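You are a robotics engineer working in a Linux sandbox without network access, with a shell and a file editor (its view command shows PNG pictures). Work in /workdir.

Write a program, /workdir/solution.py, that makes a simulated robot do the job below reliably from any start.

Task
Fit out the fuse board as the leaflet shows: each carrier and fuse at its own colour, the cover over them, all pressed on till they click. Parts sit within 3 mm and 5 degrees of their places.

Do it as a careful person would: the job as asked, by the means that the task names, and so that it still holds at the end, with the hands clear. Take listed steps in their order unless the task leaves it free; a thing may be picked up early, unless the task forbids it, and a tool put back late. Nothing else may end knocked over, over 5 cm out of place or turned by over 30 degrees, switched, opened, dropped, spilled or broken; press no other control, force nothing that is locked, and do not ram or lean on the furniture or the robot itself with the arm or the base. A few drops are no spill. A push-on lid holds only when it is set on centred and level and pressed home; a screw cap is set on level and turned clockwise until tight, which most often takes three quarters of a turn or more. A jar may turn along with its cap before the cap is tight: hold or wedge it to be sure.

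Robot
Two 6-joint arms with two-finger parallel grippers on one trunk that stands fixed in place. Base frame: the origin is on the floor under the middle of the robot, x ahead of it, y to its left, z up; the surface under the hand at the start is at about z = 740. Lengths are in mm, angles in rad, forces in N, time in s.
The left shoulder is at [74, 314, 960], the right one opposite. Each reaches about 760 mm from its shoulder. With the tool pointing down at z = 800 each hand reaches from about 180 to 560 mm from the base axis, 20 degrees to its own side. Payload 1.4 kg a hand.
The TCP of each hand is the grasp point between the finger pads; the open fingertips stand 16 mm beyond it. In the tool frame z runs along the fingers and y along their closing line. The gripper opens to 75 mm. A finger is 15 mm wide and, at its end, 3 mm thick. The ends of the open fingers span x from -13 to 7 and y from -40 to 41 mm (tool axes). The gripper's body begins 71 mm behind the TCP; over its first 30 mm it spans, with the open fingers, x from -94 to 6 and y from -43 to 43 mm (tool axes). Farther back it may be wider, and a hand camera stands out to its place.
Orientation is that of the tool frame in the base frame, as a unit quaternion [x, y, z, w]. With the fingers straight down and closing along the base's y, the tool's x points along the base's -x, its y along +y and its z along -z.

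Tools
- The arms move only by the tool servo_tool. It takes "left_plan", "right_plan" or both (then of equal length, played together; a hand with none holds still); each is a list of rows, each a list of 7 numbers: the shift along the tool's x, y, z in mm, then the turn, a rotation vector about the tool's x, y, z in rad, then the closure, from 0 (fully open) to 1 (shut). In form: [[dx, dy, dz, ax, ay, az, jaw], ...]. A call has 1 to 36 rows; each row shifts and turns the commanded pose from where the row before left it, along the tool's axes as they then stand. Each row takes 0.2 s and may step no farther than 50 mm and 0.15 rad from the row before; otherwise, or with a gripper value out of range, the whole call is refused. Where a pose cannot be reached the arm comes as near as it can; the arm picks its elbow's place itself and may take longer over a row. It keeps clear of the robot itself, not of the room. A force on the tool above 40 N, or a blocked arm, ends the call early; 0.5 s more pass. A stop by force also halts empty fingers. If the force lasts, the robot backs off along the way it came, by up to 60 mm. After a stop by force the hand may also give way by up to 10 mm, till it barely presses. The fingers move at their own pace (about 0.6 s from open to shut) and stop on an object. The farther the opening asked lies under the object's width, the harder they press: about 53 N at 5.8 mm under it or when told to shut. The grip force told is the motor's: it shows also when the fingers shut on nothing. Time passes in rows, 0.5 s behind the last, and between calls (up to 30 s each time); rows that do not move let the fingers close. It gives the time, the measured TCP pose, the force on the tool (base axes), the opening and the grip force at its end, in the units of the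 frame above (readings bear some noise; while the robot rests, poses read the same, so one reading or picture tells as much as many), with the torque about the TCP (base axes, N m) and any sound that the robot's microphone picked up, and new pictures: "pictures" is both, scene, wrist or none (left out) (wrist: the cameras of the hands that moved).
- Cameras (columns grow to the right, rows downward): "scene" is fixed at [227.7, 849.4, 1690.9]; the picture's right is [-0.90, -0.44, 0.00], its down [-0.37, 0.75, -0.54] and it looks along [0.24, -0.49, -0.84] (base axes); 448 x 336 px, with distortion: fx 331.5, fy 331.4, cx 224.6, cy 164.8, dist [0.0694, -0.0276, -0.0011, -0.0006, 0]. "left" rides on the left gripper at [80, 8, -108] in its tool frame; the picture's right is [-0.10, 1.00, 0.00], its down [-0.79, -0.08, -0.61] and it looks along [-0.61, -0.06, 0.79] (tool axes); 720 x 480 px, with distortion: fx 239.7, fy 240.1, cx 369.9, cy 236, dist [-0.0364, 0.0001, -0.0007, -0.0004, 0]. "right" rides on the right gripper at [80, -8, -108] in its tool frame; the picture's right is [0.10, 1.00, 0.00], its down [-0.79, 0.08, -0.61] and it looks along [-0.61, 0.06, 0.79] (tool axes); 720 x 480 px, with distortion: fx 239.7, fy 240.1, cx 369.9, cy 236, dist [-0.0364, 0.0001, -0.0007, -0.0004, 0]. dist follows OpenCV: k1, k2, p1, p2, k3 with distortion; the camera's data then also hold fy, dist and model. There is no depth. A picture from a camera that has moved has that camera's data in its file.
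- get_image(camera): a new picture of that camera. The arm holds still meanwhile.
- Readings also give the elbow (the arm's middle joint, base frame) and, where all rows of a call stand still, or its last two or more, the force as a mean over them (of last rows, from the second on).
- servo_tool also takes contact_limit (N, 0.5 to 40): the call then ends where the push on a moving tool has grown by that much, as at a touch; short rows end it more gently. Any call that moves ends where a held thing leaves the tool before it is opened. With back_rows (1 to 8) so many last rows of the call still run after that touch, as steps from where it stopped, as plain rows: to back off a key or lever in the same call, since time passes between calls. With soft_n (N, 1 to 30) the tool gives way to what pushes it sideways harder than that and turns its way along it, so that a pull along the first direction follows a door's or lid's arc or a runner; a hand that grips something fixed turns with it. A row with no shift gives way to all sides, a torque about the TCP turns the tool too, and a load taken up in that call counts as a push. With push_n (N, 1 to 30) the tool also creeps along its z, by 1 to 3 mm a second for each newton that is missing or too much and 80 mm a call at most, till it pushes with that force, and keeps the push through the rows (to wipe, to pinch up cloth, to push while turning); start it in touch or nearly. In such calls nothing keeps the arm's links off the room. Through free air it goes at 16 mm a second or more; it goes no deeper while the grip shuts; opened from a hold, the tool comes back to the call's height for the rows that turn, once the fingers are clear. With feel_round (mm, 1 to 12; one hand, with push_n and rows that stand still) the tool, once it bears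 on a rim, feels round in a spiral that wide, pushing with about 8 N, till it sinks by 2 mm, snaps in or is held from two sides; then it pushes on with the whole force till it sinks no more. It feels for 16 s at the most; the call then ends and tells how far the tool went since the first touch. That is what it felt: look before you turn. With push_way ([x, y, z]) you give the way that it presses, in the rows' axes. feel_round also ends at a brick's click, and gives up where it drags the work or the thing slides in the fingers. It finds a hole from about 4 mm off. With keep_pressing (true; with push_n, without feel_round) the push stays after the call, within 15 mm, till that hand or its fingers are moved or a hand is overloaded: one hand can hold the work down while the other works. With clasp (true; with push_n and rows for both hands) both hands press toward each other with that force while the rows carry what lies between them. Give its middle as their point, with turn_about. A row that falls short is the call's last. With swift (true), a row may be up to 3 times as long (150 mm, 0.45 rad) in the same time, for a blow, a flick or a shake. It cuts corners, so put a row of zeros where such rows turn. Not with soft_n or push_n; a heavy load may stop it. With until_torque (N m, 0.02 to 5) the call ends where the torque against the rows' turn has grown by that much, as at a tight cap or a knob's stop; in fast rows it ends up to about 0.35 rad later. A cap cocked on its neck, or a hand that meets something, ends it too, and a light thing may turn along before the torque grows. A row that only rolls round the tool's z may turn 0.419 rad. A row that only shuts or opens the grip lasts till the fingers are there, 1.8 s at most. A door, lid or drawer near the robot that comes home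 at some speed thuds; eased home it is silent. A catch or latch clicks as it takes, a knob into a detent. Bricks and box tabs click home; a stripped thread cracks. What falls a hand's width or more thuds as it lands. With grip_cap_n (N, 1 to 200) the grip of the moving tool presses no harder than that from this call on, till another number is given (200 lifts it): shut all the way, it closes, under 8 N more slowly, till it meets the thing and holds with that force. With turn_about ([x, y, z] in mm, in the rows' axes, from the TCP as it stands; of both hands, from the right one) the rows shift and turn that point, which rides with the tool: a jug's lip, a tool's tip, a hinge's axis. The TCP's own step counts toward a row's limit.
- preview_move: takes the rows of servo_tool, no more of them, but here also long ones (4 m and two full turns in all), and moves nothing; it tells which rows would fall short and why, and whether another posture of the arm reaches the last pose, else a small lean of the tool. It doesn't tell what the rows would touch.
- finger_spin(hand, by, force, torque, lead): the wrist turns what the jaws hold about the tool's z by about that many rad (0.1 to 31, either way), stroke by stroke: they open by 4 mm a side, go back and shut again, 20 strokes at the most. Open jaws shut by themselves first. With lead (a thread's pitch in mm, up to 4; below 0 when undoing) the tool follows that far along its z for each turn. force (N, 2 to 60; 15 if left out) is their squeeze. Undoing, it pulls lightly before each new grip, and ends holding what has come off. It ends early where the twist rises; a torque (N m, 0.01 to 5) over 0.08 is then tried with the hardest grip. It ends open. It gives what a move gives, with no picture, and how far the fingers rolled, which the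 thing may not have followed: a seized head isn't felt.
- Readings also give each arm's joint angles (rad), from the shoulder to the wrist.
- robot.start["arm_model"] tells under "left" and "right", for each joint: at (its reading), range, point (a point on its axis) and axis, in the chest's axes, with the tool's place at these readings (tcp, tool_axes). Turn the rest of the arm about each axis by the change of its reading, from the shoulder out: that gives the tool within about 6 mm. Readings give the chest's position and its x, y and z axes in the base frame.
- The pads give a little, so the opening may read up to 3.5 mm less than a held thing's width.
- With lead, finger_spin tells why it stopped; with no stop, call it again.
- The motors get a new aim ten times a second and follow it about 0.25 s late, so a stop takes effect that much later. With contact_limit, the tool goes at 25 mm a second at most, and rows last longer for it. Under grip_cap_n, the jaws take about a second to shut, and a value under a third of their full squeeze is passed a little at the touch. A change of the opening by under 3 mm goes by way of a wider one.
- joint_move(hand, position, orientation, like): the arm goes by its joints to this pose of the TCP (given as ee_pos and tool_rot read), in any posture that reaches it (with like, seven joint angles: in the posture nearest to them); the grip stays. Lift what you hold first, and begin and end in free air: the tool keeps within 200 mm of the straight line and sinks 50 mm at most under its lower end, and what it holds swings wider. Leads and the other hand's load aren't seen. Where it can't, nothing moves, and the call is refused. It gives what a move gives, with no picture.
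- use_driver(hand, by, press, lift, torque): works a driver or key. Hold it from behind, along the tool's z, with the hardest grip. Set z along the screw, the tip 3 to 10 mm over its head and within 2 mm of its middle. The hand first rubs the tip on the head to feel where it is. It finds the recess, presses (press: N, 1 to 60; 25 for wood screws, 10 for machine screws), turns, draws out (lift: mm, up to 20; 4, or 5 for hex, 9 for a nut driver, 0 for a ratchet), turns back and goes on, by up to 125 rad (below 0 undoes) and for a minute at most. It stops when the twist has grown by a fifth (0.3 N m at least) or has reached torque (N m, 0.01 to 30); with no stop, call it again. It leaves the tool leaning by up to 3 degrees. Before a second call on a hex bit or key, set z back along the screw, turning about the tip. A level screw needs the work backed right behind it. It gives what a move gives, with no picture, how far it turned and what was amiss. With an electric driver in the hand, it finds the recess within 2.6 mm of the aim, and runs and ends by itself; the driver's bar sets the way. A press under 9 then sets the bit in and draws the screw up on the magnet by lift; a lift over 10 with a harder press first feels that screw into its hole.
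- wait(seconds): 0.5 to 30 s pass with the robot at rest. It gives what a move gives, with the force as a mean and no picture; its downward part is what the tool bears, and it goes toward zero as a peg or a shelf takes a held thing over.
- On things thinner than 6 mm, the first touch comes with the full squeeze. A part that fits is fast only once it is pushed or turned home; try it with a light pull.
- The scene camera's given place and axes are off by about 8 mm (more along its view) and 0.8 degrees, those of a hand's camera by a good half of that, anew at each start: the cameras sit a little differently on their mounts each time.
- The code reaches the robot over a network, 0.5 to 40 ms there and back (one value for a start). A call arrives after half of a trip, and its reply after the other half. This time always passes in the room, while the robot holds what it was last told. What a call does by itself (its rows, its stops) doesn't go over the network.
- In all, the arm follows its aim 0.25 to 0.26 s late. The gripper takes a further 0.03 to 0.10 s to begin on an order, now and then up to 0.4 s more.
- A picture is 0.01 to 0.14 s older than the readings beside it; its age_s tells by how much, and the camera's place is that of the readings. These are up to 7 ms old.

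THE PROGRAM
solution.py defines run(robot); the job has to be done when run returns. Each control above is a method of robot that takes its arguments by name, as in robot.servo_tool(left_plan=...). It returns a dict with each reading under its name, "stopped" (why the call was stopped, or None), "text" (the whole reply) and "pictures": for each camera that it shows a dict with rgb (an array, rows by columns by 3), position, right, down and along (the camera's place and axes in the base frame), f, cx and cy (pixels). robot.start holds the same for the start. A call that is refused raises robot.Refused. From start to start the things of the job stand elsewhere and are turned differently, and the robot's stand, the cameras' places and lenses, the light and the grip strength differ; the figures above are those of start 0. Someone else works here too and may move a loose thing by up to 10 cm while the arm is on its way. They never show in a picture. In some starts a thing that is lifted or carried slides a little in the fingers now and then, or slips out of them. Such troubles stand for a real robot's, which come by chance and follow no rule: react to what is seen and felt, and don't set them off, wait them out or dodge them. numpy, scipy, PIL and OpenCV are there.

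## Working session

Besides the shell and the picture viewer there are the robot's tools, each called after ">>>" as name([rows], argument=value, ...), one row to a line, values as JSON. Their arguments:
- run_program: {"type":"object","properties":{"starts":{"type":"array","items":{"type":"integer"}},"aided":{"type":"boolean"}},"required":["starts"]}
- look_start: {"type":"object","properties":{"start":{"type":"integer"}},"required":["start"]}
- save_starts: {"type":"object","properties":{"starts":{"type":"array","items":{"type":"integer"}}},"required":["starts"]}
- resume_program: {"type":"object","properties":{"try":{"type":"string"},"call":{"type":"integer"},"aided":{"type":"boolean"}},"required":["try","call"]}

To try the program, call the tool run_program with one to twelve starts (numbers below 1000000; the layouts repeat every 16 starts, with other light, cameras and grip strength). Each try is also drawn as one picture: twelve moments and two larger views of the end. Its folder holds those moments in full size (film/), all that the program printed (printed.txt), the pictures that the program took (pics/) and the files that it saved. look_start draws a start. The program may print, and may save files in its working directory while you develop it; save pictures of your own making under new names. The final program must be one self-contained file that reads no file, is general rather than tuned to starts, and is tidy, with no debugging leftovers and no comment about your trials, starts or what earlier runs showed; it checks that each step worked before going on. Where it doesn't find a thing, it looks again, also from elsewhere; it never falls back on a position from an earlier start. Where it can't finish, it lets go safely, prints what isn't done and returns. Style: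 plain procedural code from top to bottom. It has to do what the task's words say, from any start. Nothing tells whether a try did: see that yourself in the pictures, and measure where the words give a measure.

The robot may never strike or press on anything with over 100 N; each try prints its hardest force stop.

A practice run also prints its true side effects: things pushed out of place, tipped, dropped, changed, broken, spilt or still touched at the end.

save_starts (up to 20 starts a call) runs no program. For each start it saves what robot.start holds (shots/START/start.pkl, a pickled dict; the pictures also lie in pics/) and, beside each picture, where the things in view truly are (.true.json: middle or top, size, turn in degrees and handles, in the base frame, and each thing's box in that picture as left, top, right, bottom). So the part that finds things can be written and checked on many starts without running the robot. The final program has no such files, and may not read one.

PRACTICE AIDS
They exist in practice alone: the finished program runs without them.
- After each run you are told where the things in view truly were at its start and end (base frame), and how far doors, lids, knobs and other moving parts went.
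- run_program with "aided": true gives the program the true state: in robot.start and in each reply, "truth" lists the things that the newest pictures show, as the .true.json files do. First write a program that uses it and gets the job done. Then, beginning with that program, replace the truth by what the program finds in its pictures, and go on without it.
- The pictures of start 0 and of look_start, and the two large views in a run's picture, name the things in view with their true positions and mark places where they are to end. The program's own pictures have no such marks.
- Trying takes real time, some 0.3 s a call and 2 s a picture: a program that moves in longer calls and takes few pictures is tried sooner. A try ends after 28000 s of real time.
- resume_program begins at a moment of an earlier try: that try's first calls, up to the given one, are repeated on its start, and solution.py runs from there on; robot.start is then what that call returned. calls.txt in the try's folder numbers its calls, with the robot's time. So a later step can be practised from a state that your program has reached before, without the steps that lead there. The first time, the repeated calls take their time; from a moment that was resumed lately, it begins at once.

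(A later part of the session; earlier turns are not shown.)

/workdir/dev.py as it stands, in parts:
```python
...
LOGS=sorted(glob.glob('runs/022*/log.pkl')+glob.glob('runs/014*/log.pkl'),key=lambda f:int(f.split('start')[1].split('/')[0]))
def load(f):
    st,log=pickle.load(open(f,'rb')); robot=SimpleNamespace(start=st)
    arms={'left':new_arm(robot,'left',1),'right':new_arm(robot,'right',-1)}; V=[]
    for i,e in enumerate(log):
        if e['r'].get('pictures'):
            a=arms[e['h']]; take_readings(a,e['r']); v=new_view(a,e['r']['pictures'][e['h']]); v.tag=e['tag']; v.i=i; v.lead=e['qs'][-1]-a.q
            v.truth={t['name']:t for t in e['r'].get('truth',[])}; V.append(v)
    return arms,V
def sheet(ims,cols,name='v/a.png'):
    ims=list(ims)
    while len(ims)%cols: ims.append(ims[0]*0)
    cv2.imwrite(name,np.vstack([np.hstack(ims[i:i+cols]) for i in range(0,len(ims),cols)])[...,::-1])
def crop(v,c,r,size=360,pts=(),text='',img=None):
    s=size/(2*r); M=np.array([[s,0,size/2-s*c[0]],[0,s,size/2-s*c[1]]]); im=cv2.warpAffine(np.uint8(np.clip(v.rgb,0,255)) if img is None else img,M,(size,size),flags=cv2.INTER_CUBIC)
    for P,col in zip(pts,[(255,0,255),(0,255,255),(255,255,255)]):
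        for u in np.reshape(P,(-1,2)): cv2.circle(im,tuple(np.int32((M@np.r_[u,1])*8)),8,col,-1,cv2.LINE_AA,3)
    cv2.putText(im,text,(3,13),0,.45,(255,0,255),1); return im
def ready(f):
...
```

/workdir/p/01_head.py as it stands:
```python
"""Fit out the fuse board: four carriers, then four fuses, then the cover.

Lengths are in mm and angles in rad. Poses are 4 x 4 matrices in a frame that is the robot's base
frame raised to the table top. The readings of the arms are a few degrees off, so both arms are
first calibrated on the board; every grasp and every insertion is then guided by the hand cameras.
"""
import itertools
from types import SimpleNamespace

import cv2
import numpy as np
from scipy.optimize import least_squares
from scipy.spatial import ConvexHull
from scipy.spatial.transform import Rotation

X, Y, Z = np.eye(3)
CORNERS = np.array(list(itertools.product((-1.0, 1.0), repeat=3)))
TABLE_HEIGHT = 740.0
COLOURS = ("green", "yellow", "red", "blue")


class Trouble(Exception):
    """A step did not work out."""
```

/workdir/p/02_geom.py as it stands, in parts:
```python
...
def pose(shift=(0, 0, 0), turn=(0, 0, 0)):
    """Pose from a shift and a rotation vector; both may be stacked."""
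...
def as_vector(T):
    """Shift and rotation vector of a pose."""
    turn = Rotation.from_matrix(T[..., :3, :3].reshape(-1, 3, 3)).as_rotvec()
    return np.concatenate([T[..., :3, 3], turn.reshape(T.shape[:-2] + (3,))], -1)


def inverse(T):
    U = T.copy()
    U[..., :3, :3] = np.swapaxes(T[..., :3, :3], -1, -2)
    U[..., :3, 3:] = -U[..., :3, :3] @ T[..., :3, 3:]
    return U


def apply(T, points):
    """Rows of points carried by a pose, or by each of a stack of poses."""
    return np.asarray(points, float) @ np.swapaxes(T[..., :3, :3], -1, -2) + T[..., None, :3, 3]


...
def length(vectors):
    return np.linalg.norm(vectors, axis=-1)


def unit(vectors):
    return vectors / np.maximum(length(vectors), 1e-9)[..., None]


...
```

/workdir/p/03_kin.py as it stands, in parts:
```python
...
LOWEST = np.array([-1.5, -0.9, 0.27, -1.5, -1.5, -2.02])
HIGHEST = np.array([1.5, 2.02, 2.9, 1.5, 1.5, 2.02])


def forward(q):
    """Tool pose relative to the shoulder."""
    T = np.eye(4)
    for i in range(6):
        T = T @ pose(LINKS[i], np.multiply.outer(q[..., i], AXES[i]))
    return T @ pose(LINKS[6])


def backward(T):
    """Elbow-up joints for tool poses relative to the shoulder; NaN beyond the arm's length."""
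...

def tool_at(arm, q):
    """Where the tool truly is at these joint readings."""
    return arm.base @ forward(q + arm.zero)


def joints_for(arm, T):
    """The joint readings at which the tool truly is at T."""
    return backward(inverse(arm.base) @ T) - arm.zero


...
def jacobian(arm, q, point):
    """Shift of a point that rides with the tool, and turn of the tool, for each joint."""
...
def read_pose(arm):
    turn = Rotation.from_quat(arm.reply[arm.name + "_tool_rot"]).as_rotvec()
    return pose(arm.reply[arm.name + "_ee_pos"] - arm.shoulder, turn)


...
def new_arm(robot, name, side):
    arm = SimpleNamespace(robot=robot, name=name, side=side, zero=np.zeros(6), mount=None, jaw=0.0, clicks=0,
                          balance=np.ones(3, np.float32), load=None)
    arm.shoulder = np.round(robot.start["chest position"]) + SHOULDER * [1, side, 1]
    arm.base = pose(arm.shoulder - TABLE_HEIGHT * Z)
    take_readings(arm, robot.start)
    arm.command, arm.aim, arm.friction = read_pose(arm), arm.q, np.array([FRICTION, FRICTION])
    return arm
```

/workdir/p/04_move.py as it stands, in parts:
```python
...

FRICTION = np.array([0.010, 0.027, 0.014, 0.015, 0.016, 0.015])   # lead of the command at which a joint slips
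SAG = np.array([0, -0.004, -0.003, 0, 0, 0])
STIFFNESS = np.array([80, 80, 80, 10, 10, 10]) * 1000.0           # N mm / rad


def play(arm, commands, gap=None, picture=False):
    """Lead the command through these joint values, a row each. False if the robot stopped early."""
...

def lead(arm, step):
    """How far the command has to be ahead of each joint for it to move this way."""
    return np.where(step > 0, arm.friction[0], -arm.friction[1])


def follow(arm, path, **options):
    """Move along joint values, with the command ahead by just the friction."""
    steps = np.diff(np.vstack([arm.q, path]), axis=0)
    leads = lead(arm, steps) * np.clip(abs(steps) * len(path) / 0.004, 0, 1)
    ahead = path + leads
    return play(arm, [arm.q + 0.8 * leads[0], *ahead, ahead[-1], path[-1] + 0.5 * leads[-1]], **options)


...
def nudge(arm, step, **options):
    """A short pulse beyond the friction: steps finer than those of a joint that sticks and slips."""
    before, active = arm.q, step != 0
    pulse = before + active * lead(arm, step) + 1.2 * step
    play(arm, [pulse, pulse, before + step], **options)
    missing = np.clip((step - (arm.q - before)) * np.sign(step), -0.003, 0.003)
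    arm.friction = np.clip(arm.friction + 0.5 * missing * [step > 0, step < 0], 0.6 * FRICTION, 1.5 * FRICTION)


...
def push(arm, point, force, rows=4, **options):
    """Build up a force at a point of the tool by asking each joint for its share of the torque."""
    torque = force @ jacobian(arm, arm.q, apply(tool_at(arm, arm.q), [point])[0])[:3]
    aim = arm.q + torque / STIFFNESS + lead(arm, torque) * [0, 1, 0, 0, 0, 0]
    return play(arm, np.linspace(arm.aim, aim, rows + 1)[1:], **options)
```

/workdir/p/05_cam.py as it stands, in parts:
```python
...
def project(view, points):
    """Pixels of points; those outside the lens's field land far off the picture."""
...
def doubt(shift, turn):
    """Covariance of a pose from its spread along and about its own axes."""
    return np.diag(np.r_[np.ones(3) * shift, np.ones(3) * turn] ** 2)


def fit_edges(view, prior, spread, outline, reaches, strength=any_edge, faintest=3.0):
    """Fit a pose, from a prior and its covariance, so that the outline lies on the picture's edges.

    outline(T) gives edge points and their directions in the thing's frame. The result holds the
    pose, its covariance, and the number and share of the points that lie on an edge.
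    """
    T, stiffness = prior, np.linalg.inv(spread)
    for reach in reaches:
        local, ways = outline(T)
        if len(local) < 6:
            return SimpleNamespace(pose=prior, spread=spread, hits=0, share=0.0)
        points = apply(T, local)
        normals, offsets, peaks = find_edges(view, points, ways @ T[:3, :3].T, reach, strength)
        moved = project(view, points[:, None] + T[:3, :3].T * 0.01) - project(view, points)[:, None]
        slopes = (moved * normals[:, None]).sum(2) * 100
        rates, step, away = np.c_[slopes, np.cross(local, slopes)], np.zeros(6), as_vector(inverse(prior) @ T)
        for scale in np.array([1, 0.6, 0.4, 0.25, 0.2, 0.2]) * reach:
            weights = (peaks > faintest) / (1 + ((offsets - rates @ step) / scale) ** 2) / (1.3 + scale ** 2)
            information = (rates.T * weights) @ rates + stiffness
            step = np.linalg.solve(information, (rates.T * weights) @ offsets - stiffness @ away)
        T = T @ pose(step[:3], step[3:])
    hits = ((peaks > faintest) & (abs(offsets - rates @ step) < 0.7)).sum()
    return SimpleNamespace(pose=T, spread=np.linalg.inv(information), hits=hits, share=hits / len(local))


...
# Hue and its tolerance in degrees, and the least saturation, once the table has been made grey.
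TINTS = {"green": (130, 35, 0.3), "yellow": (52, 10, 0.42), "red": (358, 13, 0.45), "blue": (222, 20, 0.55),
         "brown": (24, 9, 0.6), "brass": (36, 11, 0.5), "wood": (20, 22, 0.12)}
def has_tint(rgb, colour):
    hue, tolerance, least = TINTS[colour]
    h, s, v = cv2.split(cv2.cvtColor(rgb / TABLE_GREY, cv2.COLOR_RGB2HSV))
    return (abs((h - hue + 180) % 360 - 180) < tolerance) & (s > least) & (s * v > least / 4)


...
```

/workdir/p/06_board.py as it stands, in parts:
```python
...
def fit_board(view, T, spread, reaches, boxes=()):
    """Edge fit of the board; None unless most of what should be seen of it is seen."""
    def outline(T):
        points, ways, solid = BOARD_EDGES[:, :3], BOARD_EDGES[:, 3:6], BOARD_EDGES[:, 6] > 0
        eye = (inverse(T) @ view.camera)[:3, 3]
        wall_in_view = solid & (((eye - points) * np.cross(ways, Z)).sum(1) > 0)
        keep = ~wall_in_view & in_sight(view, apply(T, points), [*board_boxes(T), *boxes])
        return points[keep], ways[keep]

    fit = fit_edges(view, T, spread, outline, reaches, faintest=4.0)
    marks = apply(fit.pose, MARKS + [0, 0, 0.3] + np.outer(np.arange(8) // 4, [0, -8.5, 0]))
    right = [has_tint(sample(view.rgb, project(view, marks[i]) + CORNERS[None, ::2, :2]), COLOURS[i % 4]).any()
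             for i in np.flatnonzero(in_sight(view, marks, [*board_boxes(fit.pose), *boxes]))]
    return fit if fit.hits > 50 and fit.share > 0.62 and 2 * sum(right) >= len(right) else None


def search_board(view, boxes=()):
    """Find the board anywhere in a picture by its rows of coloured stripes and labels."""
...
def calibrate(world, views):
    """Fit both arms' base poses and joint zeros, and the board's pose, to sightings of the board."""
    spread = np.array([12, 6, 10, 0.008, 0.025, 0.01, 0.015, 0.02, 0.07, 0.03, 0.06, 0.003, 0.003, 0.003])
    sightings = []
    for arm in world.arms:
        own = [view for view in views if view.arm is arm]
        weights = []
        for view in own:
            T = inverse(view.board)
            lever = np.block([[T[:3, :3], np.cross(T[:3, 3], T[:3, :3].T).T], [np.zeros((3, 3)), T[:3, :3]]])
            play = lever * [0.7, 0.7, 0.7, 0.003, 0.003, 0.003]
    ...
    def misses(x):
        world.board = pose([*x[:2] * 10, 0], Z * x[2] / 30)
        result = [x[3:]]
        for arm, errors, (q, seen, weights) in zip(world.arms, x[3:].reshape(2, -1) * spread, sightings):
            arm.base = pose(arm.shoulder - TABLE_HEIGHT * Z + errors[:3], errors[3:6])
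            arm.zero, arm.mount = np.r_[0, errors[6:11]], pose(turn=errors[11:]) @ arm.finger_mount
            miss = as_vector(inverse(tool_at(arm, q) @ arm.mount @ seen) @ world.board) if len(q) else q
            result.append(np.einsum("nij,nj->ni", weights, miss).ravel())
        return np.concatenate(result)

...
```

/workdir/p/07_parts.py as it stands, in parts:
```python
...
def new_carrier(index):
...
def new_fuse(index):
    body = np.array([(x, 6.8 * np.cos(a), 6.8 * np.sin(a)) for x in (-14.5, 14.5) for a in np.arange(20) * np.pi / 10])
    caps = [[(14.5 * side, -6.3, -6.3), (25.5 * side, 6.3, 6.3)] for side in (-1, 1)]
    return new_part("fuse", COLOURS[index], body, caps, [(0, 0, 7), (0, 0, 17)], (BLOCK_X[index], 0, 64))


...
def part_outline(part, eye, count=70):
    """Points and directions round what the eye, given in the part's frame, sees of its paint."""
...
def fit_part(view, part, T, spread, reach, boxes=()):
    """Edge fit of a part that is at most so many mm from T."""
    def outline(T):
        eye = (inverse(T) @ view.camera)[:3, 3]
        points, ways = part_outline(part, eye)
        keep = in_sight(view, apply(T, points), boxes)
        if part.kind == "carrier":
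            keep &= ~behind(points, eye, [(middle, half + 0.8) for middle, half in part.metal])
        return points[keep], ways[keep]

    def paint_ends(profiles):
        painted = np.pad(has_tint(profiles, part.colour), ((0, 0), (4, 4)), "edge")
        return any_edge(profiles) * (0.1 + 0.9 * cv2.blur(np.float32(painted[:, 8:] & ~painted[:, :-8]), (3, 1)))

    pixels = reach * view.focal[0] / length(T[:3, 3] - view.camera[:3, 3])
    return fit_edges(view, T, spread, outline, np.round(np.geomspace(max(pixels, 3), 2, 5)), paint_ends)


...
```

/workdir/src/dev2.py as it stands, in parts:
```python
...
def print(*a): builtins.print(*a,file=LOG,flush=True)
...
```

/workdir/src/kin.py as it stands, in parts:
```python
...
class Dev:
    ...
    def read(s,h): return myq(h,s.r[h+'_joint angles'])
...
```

View /workdir/v/a.png

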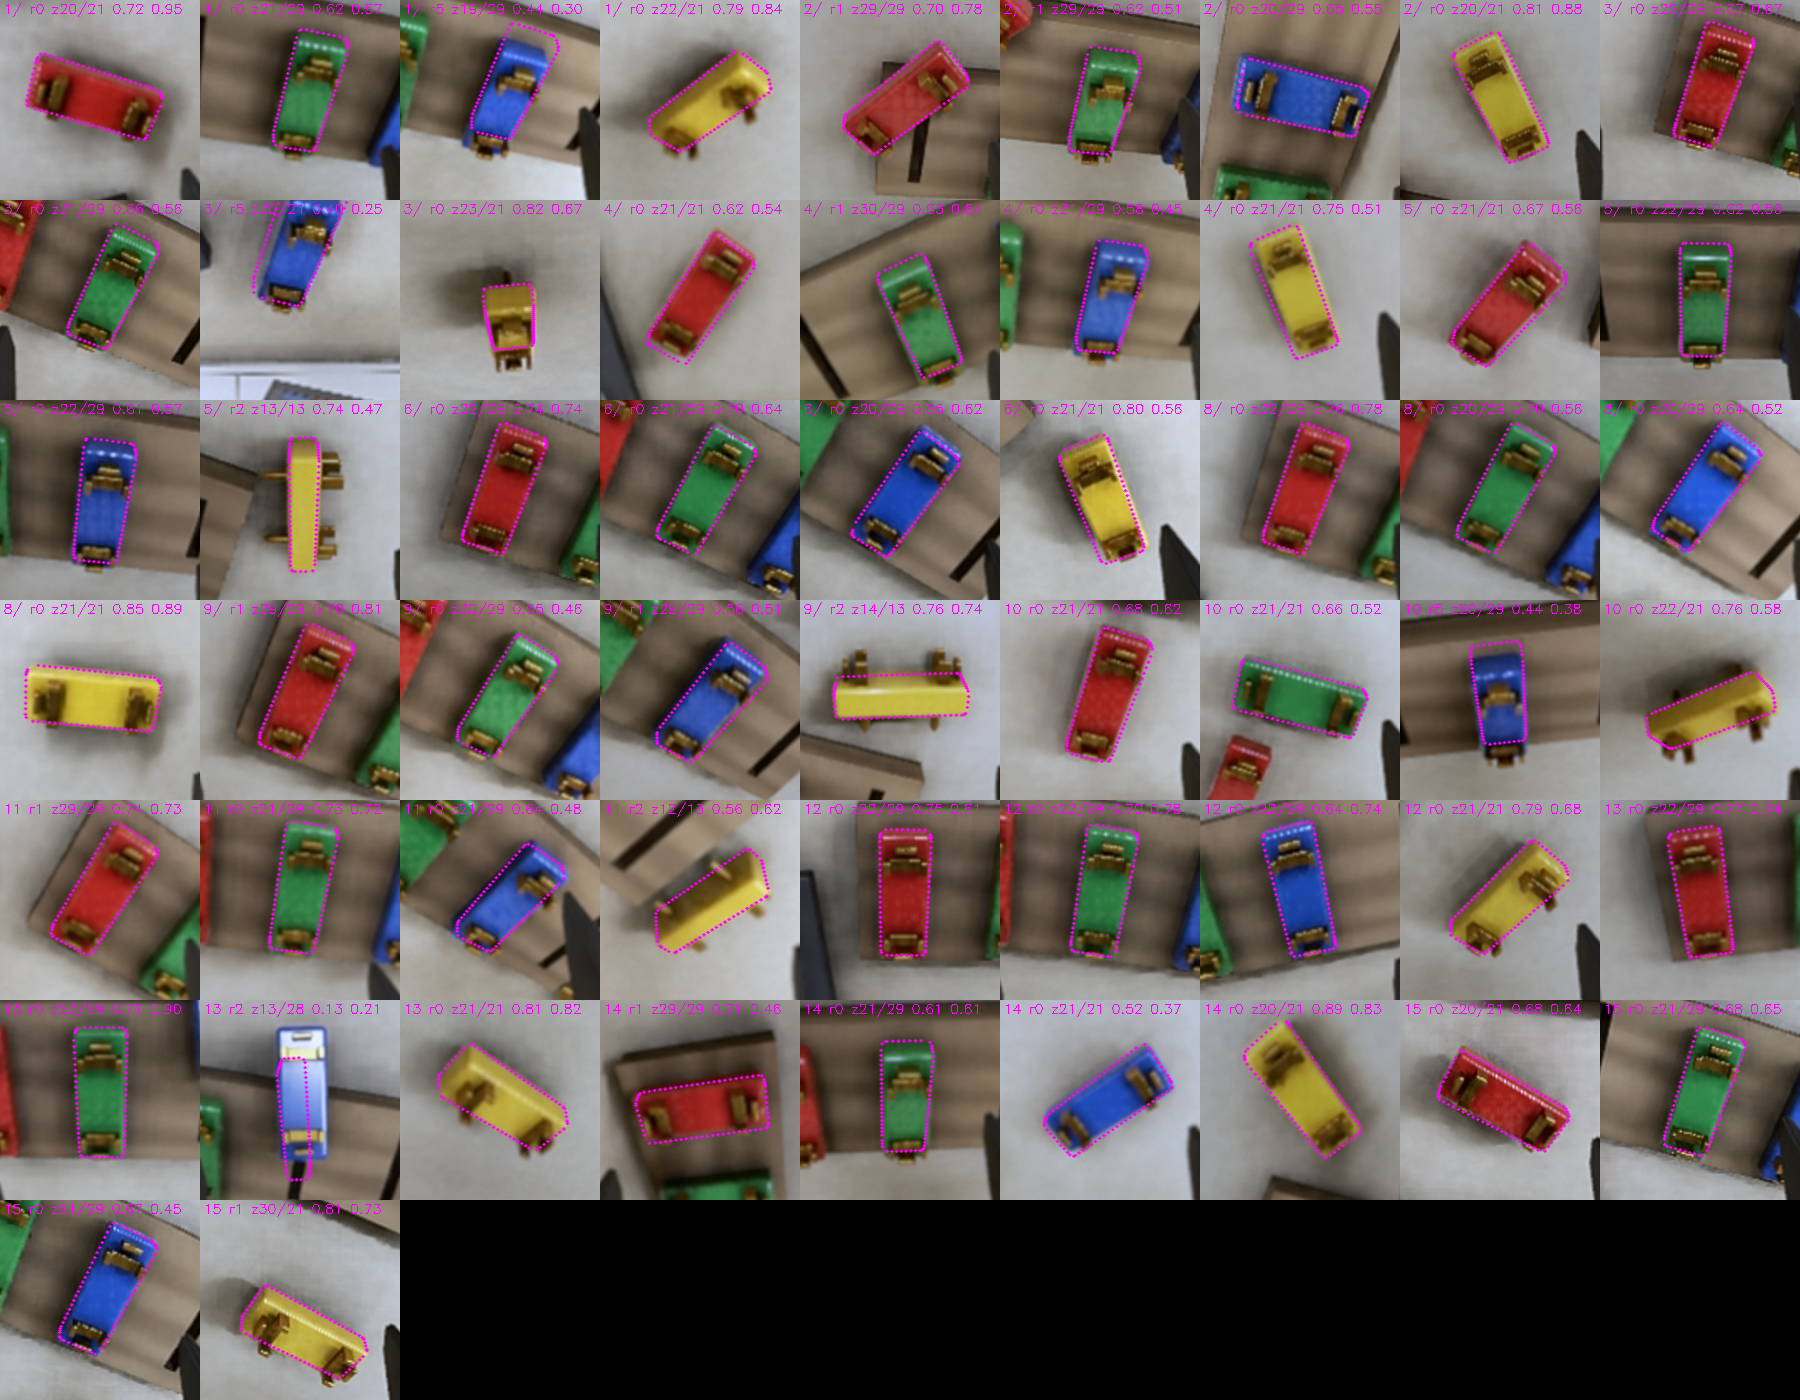

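```bash
cd /workdir; cat > t25.py <<'E'
from dev import *
P={c+' fuse carrier':new_carrier(i) for i,c in enumerate(COLOURS)}; P.update({c+' fuse':new_fuse(i) for i,c in enumerate(COLOURS)})
E={n:[] for n in P}; ims=[]
for f in LOGS:
    w,V=ready(f)
    for v in V:
        if v.tag in P and v.tag in v.true and v.truth[v.tag]['tilt']<10:
            part=P[v.tag]; T0=v.true[v.tag]@pose(turn=Z*np.pi/2); p=T0[:3,3]; d=length(p-v.camera[:3,3])
            fit=fit_part(v,part,T0,doubt(15,(.02,.02,.2)),4); fit=fit_part(v,part,fit.pose,doubt(15,(.02,.02,.2)),2); T=fit.pose
            if fit.share>.35:
                r=unit(p-v.camera[:3,3]); e=T[:3,3]-p
                E[v.tag].append([d,e@r/d*100,length(e-r*(e@r)),fit.share,np.sqrt(r@T[:3,:3]@fit.spread[:3,:3]@T[:3,:3].T@r)/d*100])
            if len(ims)<20 and d<215 and (part.kind=='fuse')==(len(ims)%2==0): ims.append(crop(v,project(v,p),240*(45 if part.kind=='carrier' else 30)/d,360,[project(v,apply(T,part_outline(part,(inverse(T)@v.camera)[:3,3])[0]))],text='%.2f'%fit.share))
for n,e in E.items(): e=np.array(e); print(n,len(e),np.median(e,0),e.std(0))
sheet(ims,5)
E
python t25.py
```

```text
green fuse carrier 14 [218.38   2.75   3.83   0.68   1.3 ] [8.1  3.63 2.03 0.13 0.37]
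yellow fuse carrier 8 [226.2    1.41   3.77   0.82   1.2 ] [37.14  3.93  2.29  0.08  0.42]
red fuse carrier 14 [223.29   0.93   2.92   0.81   1.01] [6.1  3.09 1.19 0.11 0.25]
blue fuse carrier 12 [225.68   6.6    4.51   0.72   1.52] [18.83  4.28  2.07  0.1   0.36]
green fuse 13 [228.48   0.32   1.94   0.83   1.74] [21.2   2.65  1.02  0.08  0.38]
yellow fuse 13 [227.4    2.6    4.67   0.7    2.03] [6.67 2.63 1.69 0.14 0.36]
red fuse 14 [226.3    3.3    2.63   0.83   1.96] [5.27 2.95 2.19 0.04 0.39]
blue fuse 13 [221.33   2.33   4.02   0.64   1.98] [6.89 3.47 1.23 0.14 0.72]
```

View /workdir/v/a.png

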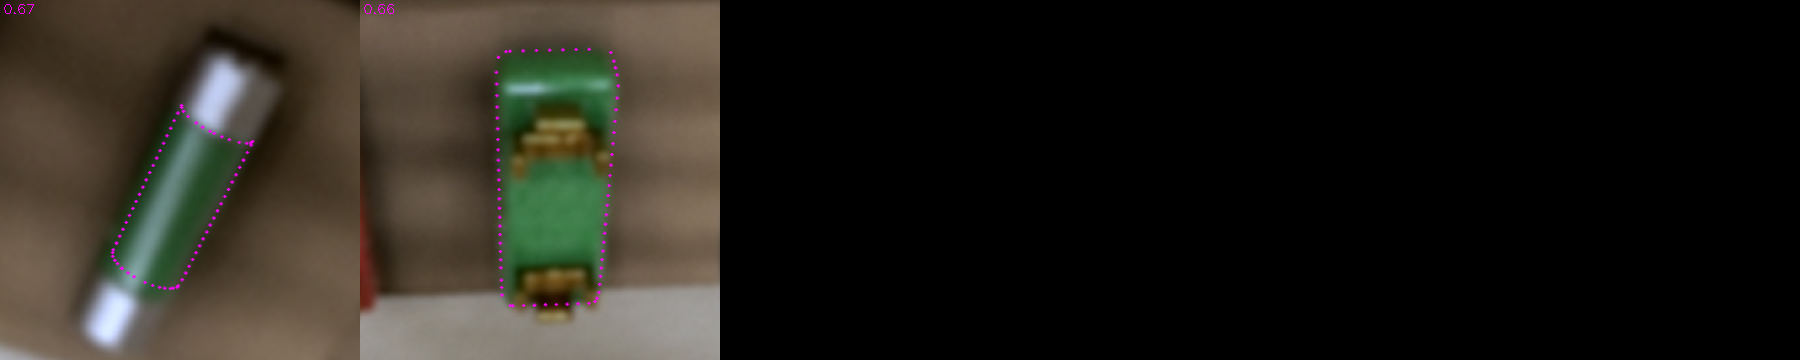

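```bash
cd /workdir; cat > t26.py <<'E'
from dev import *
P={c+' fuse carrier':new_carrier(i) for i,c in enumerate(COLOURS)}; P.update({c+' fuse':new_fuse(i) for i,c in enumerate(COLOURS)})
ims=[]
for f in [LOGS[i] for i in (3,7,10)]:
    w,V=ready(f)
    for v in V:
        if v.tag in P and v.tag in v.true and v.truth[v.tag]['tilt']<10:
            part=P[v.tag]; T0=v.true[v.tag]@pose(turn=Z*np.pi/2); p=T0[:3,3]; d=length(p-v.camera[:3,3])
            S=doubt((15,15,.5),(.02,.02,.2)); fit=fit_part(v,part,T0,S,4); fit=fit_part(v,part,fit.pose,S,2); T=fit.pose
            ims.append(crop(v,project(v,p),240*(42 if part.kind=='carrier' else 30)/d,320,[project(v,apply(T,part_outline(part,(inverse(T)@v.camera)[:3,3],40)[0]))],text='%.2f'%fit.share))
sheet(ims,6)
E
python t26.py
```

```text
(no output)
```

View /workdir/v/a.png

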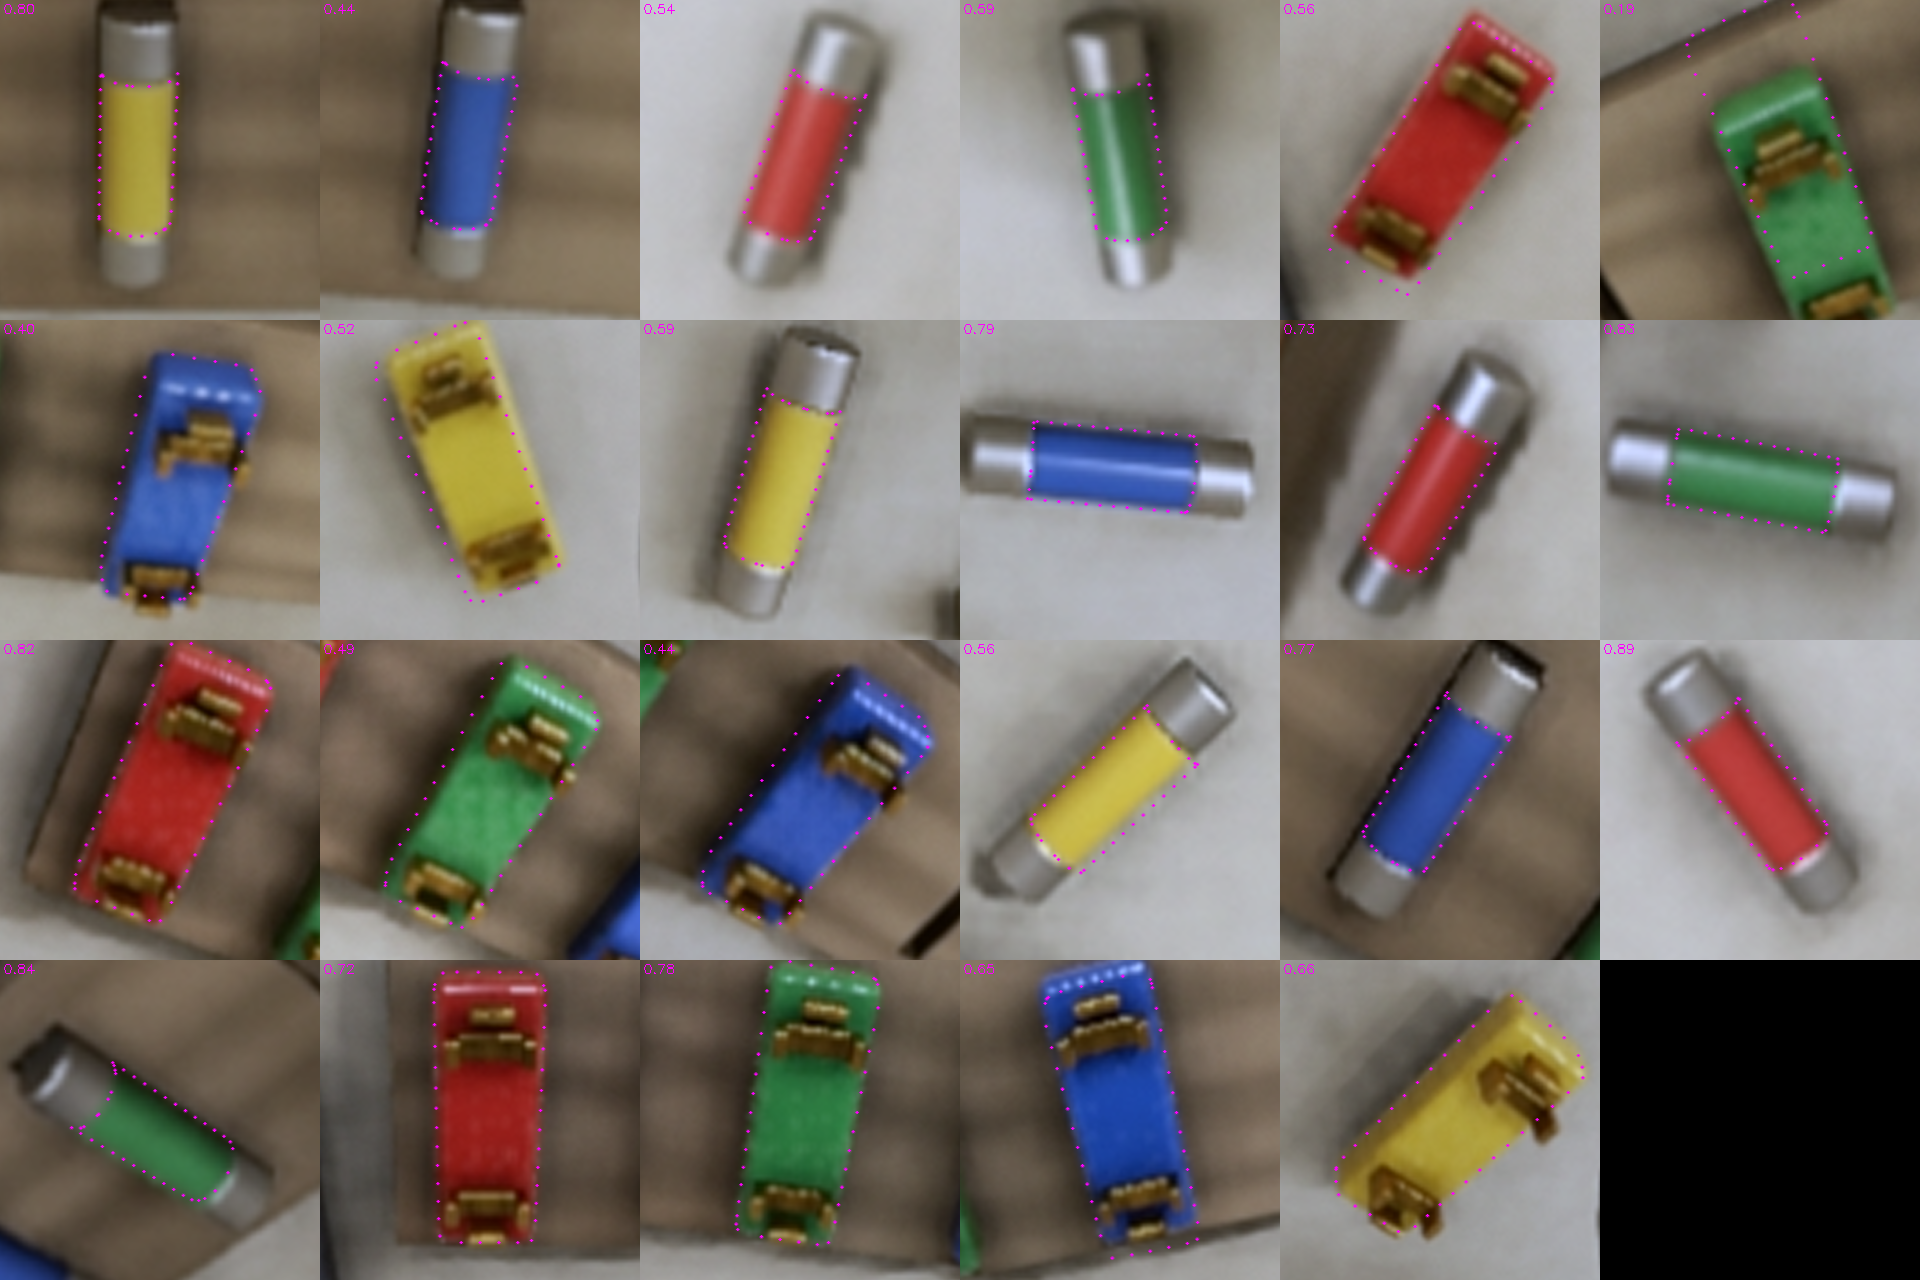

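```bash
cd /workdir; cat > t27.py <<'E'
from dev import *
# all board sightings in all views; joint fit with shared flex
D=[]
for f in LOGS:
    w,V=ready(f); S={'left':[],'right':[]}
    for v in V:
        fit=search_board(v)
        if fit and fit.share>.7:
            B=inverse(v.camera)@fit.pose; T=inverse(B)
            lever = np.block([[T[:3, :3], np.cross(T[:3, 3], T[:3, :3].T).T], [np.zeros((3, 3)), T[:3, :3]]]); play = lever * [0.5, 0.5, 0.5, 0.002, 0.002, 0.002]
            J=-jacobian(v.arm,v.q,apply(tool_at(v.arm,v.q),[(-44,0,-130)])[0])[2]; J[1]+=264*np.sin(v.q[1])
            S[v.arm.name].append((v.q,B,np.linalg.inv(np.linalg.cholesky(fit.spread+play@play.T)),J,v.lead,v.tag))
    D.append((f,w.board,[(a.shoulder,a.finger_mount,[np.array(x) for x in zip(*S[a.name])]) for a in w.arms]))
pickle.dump(D,open('boards2.pkl','wb'))
E
python t27.py; cat > t28.py <<'E'
from dev import *
D=pickle.load(open('boards2.pkl','rb'))
spread=np.array([12,6,10,.008,.025,.01,.015,.02,.07,.03,.06,.003,.003,.003])
def fit(d,g,out=False):
    f,B,A=d
    def res(x):
        b=B@pose([*x[:2]*10,0],Z*x[2]/30); r=[x[3:]]
        for e,(sh,m,(q,seen,W,J,lead,tag)) in zip(x[3:].reshape(2,-1)*spread,A):
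            dq=J*np.r_[0,g[:4],0]/1e5+np.clip(lead,-.04,.04)*g[4:10]
            T=pose(sh-740*Z+e[:3],e[3:6])@forward(q+np.r_[0,e[6:11]]+dq)@pose(turn=e[11:])@m@seen
            r.append(np.einsum('nij,nj->ni',W,as_vector(inverse(T)@b)).ravel())
        return np.concatenate(r)
    s=least_squares(res,np.zeros(31),loss='soft_l1',f_scale=2,max_nfev=15)
    return s if out else np.sign(s.fun)*np.sqrt(8*(np.sqrt(1+s.fun**2/4)-1))
g=np.zeros(10); r=np.concatenate([fit(d,g) for d in D]); print(len(r),(r**2).sum())
J=np.array([(np.concatenate([fit(d,g+np.eye(10)[i]*.1) for d in D])-r)/.1 for i in range(10)]).T
g=-np.linalg.lstsq(J,r,rcond=None)[0]; print(g,np.sqrt(np.diag(np.linalg.inv(J.T@J)))); r=np.concatenate([fit(d,g) for d in D]); print((r**2).sum())
for gg in (g*0,g):
  X_=np.array([fit(d,gg,True).x[3:].reshape(2,-1)*spread for d in D]); X_[...,3:]*=1000
  print(X_.mean(0),X_.std(0),sep='\n')
E
python t28.py
```

```text
1850 2328.1776399056694
[   1.94    1.55   11.28 -189.03   -0.38   -0.04   -0.01   -0.08   -0.04   -0.16] [ 0.13  1.01  1.32 48.85  0.02  0.01  0.01  0.02  0.02  0.02]
1346.9000784602158
[[ -2.24   1.87  -4.25  -1.22 -21.3    2.01  12.06  -5.45   9.16  -0.57  -9.69   1.04  -2.83  -0.77]
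 [  2.24  -1.87  -4.94  -2.59 -19.77  -2.77  10.97  -0.26  24.1  -10.95  13.3   -1.23   0.91  -0.3 ]]
[[ 5.41  1.67  3.4   2.92  8.01  5.21  6.93 17.85 36.54 19.65 30.19  1.85  2.59  0.49]
 [ 5.41  1.67  3.77  3.98  9.08  5.1  10.77 15.69 39.29 23.94 52.77  1.69  3.32  0.65]]
[[ -2.53   1.35  -3.86  -2.04 -18.88   1.64  -3.47  -5.08   4.63  -0.93  -9.27   0.53  -1.26  -0.63]
 [  2.53  -1.35  -4.92   2.68 -16.38  -2.56  -1.9   -5.89  23.51  -5.63   9.79  -1.24  -1.56  -0.13]]
[[ 5.77  1.56  2.16  2.58  6.36  5.18  5.65  9.43 38.09 18.34 30.32  1.72  3.08  0.58]
 [ 5.77  1.56  3.91  4.41  7.74  4.96  7.79 18.43 42.21 23.08 52.66  2.02  3.45  0.79]]
```

```bash
cd /workdir; python - <<'E'
s=open('p/03_kin.py').read()
s=s.replace('''def tool_at(arm, q):
    """Where the tool truly is at these joint readings."""
    return arm.base @ forward(q + arm.zero)
''','''def levers(q):
    """How far out the weight lies that each joint bears."""
    out = np.sin(np.cumsum(q[..., 1:4], -1) - [0, 0.24, 0]) * [528, 252, 110]
    return out @ np.tril(np.ones((3, 3))) @ np.eye(6)[1:4]


def tool_at(arm, q):
    """Where the tool truly is at these joint readings."""
    return arm.base @ forward(q + arm.zero + DROOP * levers(q))
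''').replace('''    return backward(inverse(arm.base) @ T) - arm.zero
''','''    q = backward(inverse(arm.base) @ T) - arm.zero
    return q - DROOP * levers(q)
''').replace('''2.9, 1.5, 1.5, 2.02])
''','''2.9, 1.5, 1.5, 2.02])
DROOP = np.array([0, 2, 1.5, 10, 0, 0]) * 1e-5     # unread give of the joints, rad per mm of lever
''')
open('p/03_kin.py','w').write(s)
s=open('p/06_board.py').read()
s=s.replace("[12, 6, 10, 0.008, 0.025, 0.01, 0.015, 0.02, 0.07, 0.03, 0.06, 0.003, 0.003, 0.003]","[10, 4, 7, 0.006, 0.01, 0.008, 0.012, 0.02, 0.06, 0.03, 0.06, 0.003, 0.003, 0.003]").replace("errors[:3], errors[3:6])","errors[:3], errors[3:6] - 0.018 * Y)")
s=s.replace("fit.share > 0.62","fit.share > 0.66")
open('p/06_board.py','w').write(s)
s=open('p/05_cam.py').read()
s=s.replace("strength=any_edge, faintest=3.0):","strength=any_edge, faintest=3.0, bleed=0.01):")
s=s.replace('''    outline(T) gives edge points and their directions in the thing's frame. The result holds the
    pose, its covariance, and the number and share of the points that lie on an edge.''','''    outline(T) gives edge points and their directions in the thing's frame; the whole outline may
    seem wider or narrower by about bleed pixels. The result holds the pose, its covariance, and the
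    number and share of the points that lie on an edge.''')
s=s.replace("T, stiffness = prior, np.linalg.inv(spread)","T, stiffness = prior, np.linalg.inv(block_diag(spread, bleed ** 2))")
s=s.replace("        rates, step, away = np.c_[slopes, np.cross(local, slopes)], np.zeros(6), as_vector(inverse(prior) @ T)\n","        rates = np.c_[slopes, np.cross(local, slopes), np.ones(len(local))]\n        step, away = np.zeros(7), np.r_[as_vector(inverse(prior) @ T), 0]\n")
s=s.replace("T = T @ pose(step[:3], step[3:])\n    hits","T = T @ pose(step[:3], step[3:6])\n    hits").replace("spread=np.linalg.inv(information),","spread=np.linalg.inv(information)[:6, :6],")
s=s.replace('"blue": (222, 20, 0.55)','"blue": (222, 20, 0.5)')
open('p/05_cam.py','w').write(s)
s=open('p/07_parts.py').read()
s=s.replace("(x, 6.8 * np.cos(a), 6.8 * np.sin(a)) for x in (-14.5, 14.5)","(x, 6.5 * np.cos(a), 6.5 * np.sin(a)) for x in (-14.7, 14.7)").replace("(14.5 * side","(14.7 * side")
a=s.index("    def paint_ends"); b=s.index("    pixels = reach")
s=s[:a]+'''    def paint_begins(profiles):
        hue = np.cos(np.radians(TINTS[part.colour][0] - np.array([0, 120, 240])))
        richness = 100 * (profiles @ hue) / (profiles.mean(2) + 40)
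        painted = np.pad(has_tint(profiles, part.colour), ((0, 0), (5, 5)), "edge")
        return np.gradient(richness, axis=1) * cv2.blur(0.2 + (painted[:, 10:] & ~painted[:, :-10]), (5, 1))

'''+s[b:]
s=s.replace("2, 5)), paint_ends)","3, 4)), paint_begins,\n                     bleed=0.5)")
open('p/07_parts.py','w').write(s)
s=open('p/04_move.py').read()
s=s.replace('''FRICTION = np.array([0.010, 0.027, 0.014, 0.015, 0.016, 0.015])   # lead of the command at which a joint slips
SAG = np.array([0, -0.004, -0.003, 0, 0, 0])
STIFFNESS = np.array([80, 80, 80, 10, 10, 10]) * 1000.0           # N mm / rad
''','''FRICTION = np.array([9, 4, 4, 12, 14, 14]) * 1e-3         # lead of the command at which an unloaded joint slips
FRICTION_RISE = np.array([0, 4.1, 4, 9, 0, 0]) * 1e-5     # and what each mm of lever adds to it
SAG = np.array([0, -5, -3, 0, 0, 0]) * 1e-3               # lead that makes up for uncompensated weight
STIFFNESS = np.array([80, 80, 80, 10, 10, 10]) * 1e3      # N mm / rad
''').replace('''def lead(arm, step):
    """How far the command has to be ahead of each joint for it to move this way."""
    return np.where(step > 0, arm.friction[0], -arm.friction[1])''','''def lead(arm, q, step):
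    """How far the command has to be ahead of each joint for it to move this way."""
    return np.sign(step) * (FRICTION + FRICTION_RISE * abs(levers(q)) + np.where(step > 0, *arm.stickiness))''')
s=s.replace("lead(arm, steps)","lead(arm, path, steps)").replace("before, active = arm.q, step != 0\n    pulse = before + active * lead(arm, step)","before = arm.q\n    pulse = before + lead(arm, before, step)").replace("lead(arm, torque)","lead(arm, arm.q, torque)")
s=s.replace("arm.friction = np.clip(arm.friction + 0.5 * missing * [step > 0, step < 0], 0.6 * FRICTION, 1.5 * FRICTION)","arm.stickiness = np.clip(arm.stickiness + 0.5 * missing * [step > 0, step < 0], -0.008, 0.008)")
open('p/04_move.py','w').write(s)
s=open('p/03_kin.py').read().replace("arm.friction = read_pose(arm), arm.q, np.array([FRICTION, FRICTION])","arm.stickiness = read_pose(arm), arm.q, np.zeros((2, 6))"); open('p/03_kin.py','w').write(s)
E
sed -i 's/^from scipy.optimize/from scipy.linalg import block_diag\nfrom scipy.optimize/' p/01_head.py; rm cal/*; python t25.py | cut -c1-110;  python t26.py
```

```text
runs/014_start1/log.pkl 14 0.9 [array([  0.,   6.,  -5.,  14., -11., -32.]), array([  0.,  -4.,  -6.,  46.,  1
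runs/022_start2/log.pkl 12 0.85 [array([  0.,  -6.,  12.,  17.,  -6., -30.]), array([ 0., -4., 13., 47., -8., 
runs/014_start3/log.pkl 9 2.66 [array([  0.,  -3.,   2., -80.,  22., -14.]), array([ 0.,  0.,  7., 29., 25., 3
runs/022_start4/log.pkl 13 0.85 [array([  0.,   1.,  -2.,  43., -35.,  34.]), array([  0.,  -4.,   7.,  12.,  
runs/022_start5/log.pkl 11 0.79 [array([  0.,  -9.,   7., -44.,   5., -18.]), array([  0.,  -3.,   8., -25., -
runs/022_start6/log.pkl 11 0.92 [array([  0.,  -6.,   4.,  55., -15.,  20.]), array([ 0., -9.,  5., 34.,  9., 
runs/022_start8/log.pkl 13 1.16 [array([  0.,  -7.,  10., -20.,   3.,   6.]), array([  0.,  -9.,  15.,  24., -
runs/022_start9/log.pkl 13 0.71 [array([  0.,  -2.,  -1., -23., -16., -49.]), array([  0.,  -5.,  -7.,  -5., -
runs/022_start10/log.pkl 12 0.89 [array([  0.,  -1.,   3.,  21.,  -6., -12.]), array([  0.,  -2.,   3., -18., 
runs/022_start11/log.pkl 11 0.83 [array([ 0.,  3., -1., 35., 13., 44.]), array([  0.,  -5.,  -4., -29.,  21., 
runs/022_start12/log.pkl 14 1.01 [array([  0.,  -5.,  13., -15., -28., -38.]), array([  0.,  -3.,   7.,  33., 
runs/022_start13/log.pkl 12 1.13 [array([  0.,  -7.,  -9., -46.,  42.,  28.]), array([  0.,   2., -17., 114., 
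runs/022_start14/log.pkl 10 0.84 [array([  0.,  -3.,   3., -22.,   0.,  -5.]), array([  0.,  -6.,  -3., -18., 
runs/022_start15/log.pkl 12 0.99 [array([  0.,  -2.,  -0.,  68.,  23., -58.]), array([  0.,  -7.,   2.,  17., 
green fuse carrier 14 [217.8    1.4    2.73   0.83   1.98] [7.85 2.48 1.87 0.15 0.63]
yellow fuse carrier 10 [226.21   2.52   2.98   0.73   1.88] [40.    1.49  1.34  0.17  0.88]
red fuse carrier 14 [222.69   2.24   1.96   0.81   1.76] [5.89 2.75 2.16 0.11 0.53]
blue fuse carrier 12 [224.78   1.56   2.85   0.8    1.82] [18.84  1.94  1.28  0.11  0.67]
green fuse 13 [228.23   2.52   1.98   0.93   2.86] [21.35  1.06  1.1   0.07  0.45]
yellow fuse 13 [227.39   0.47   3.05   0.8    3.14] [6.66 1.1  1.45 0.08 0.32]
red fuse 14 [226.31   1.47   1.6    0.89   3.2 ] [5.21 1.38 1.13 0.1  0.6 ]
blue fuse 14 [222.54   2.14   2.28   0.86   3.25] [7.74 1.21 1.27 0.04 0.22]
```

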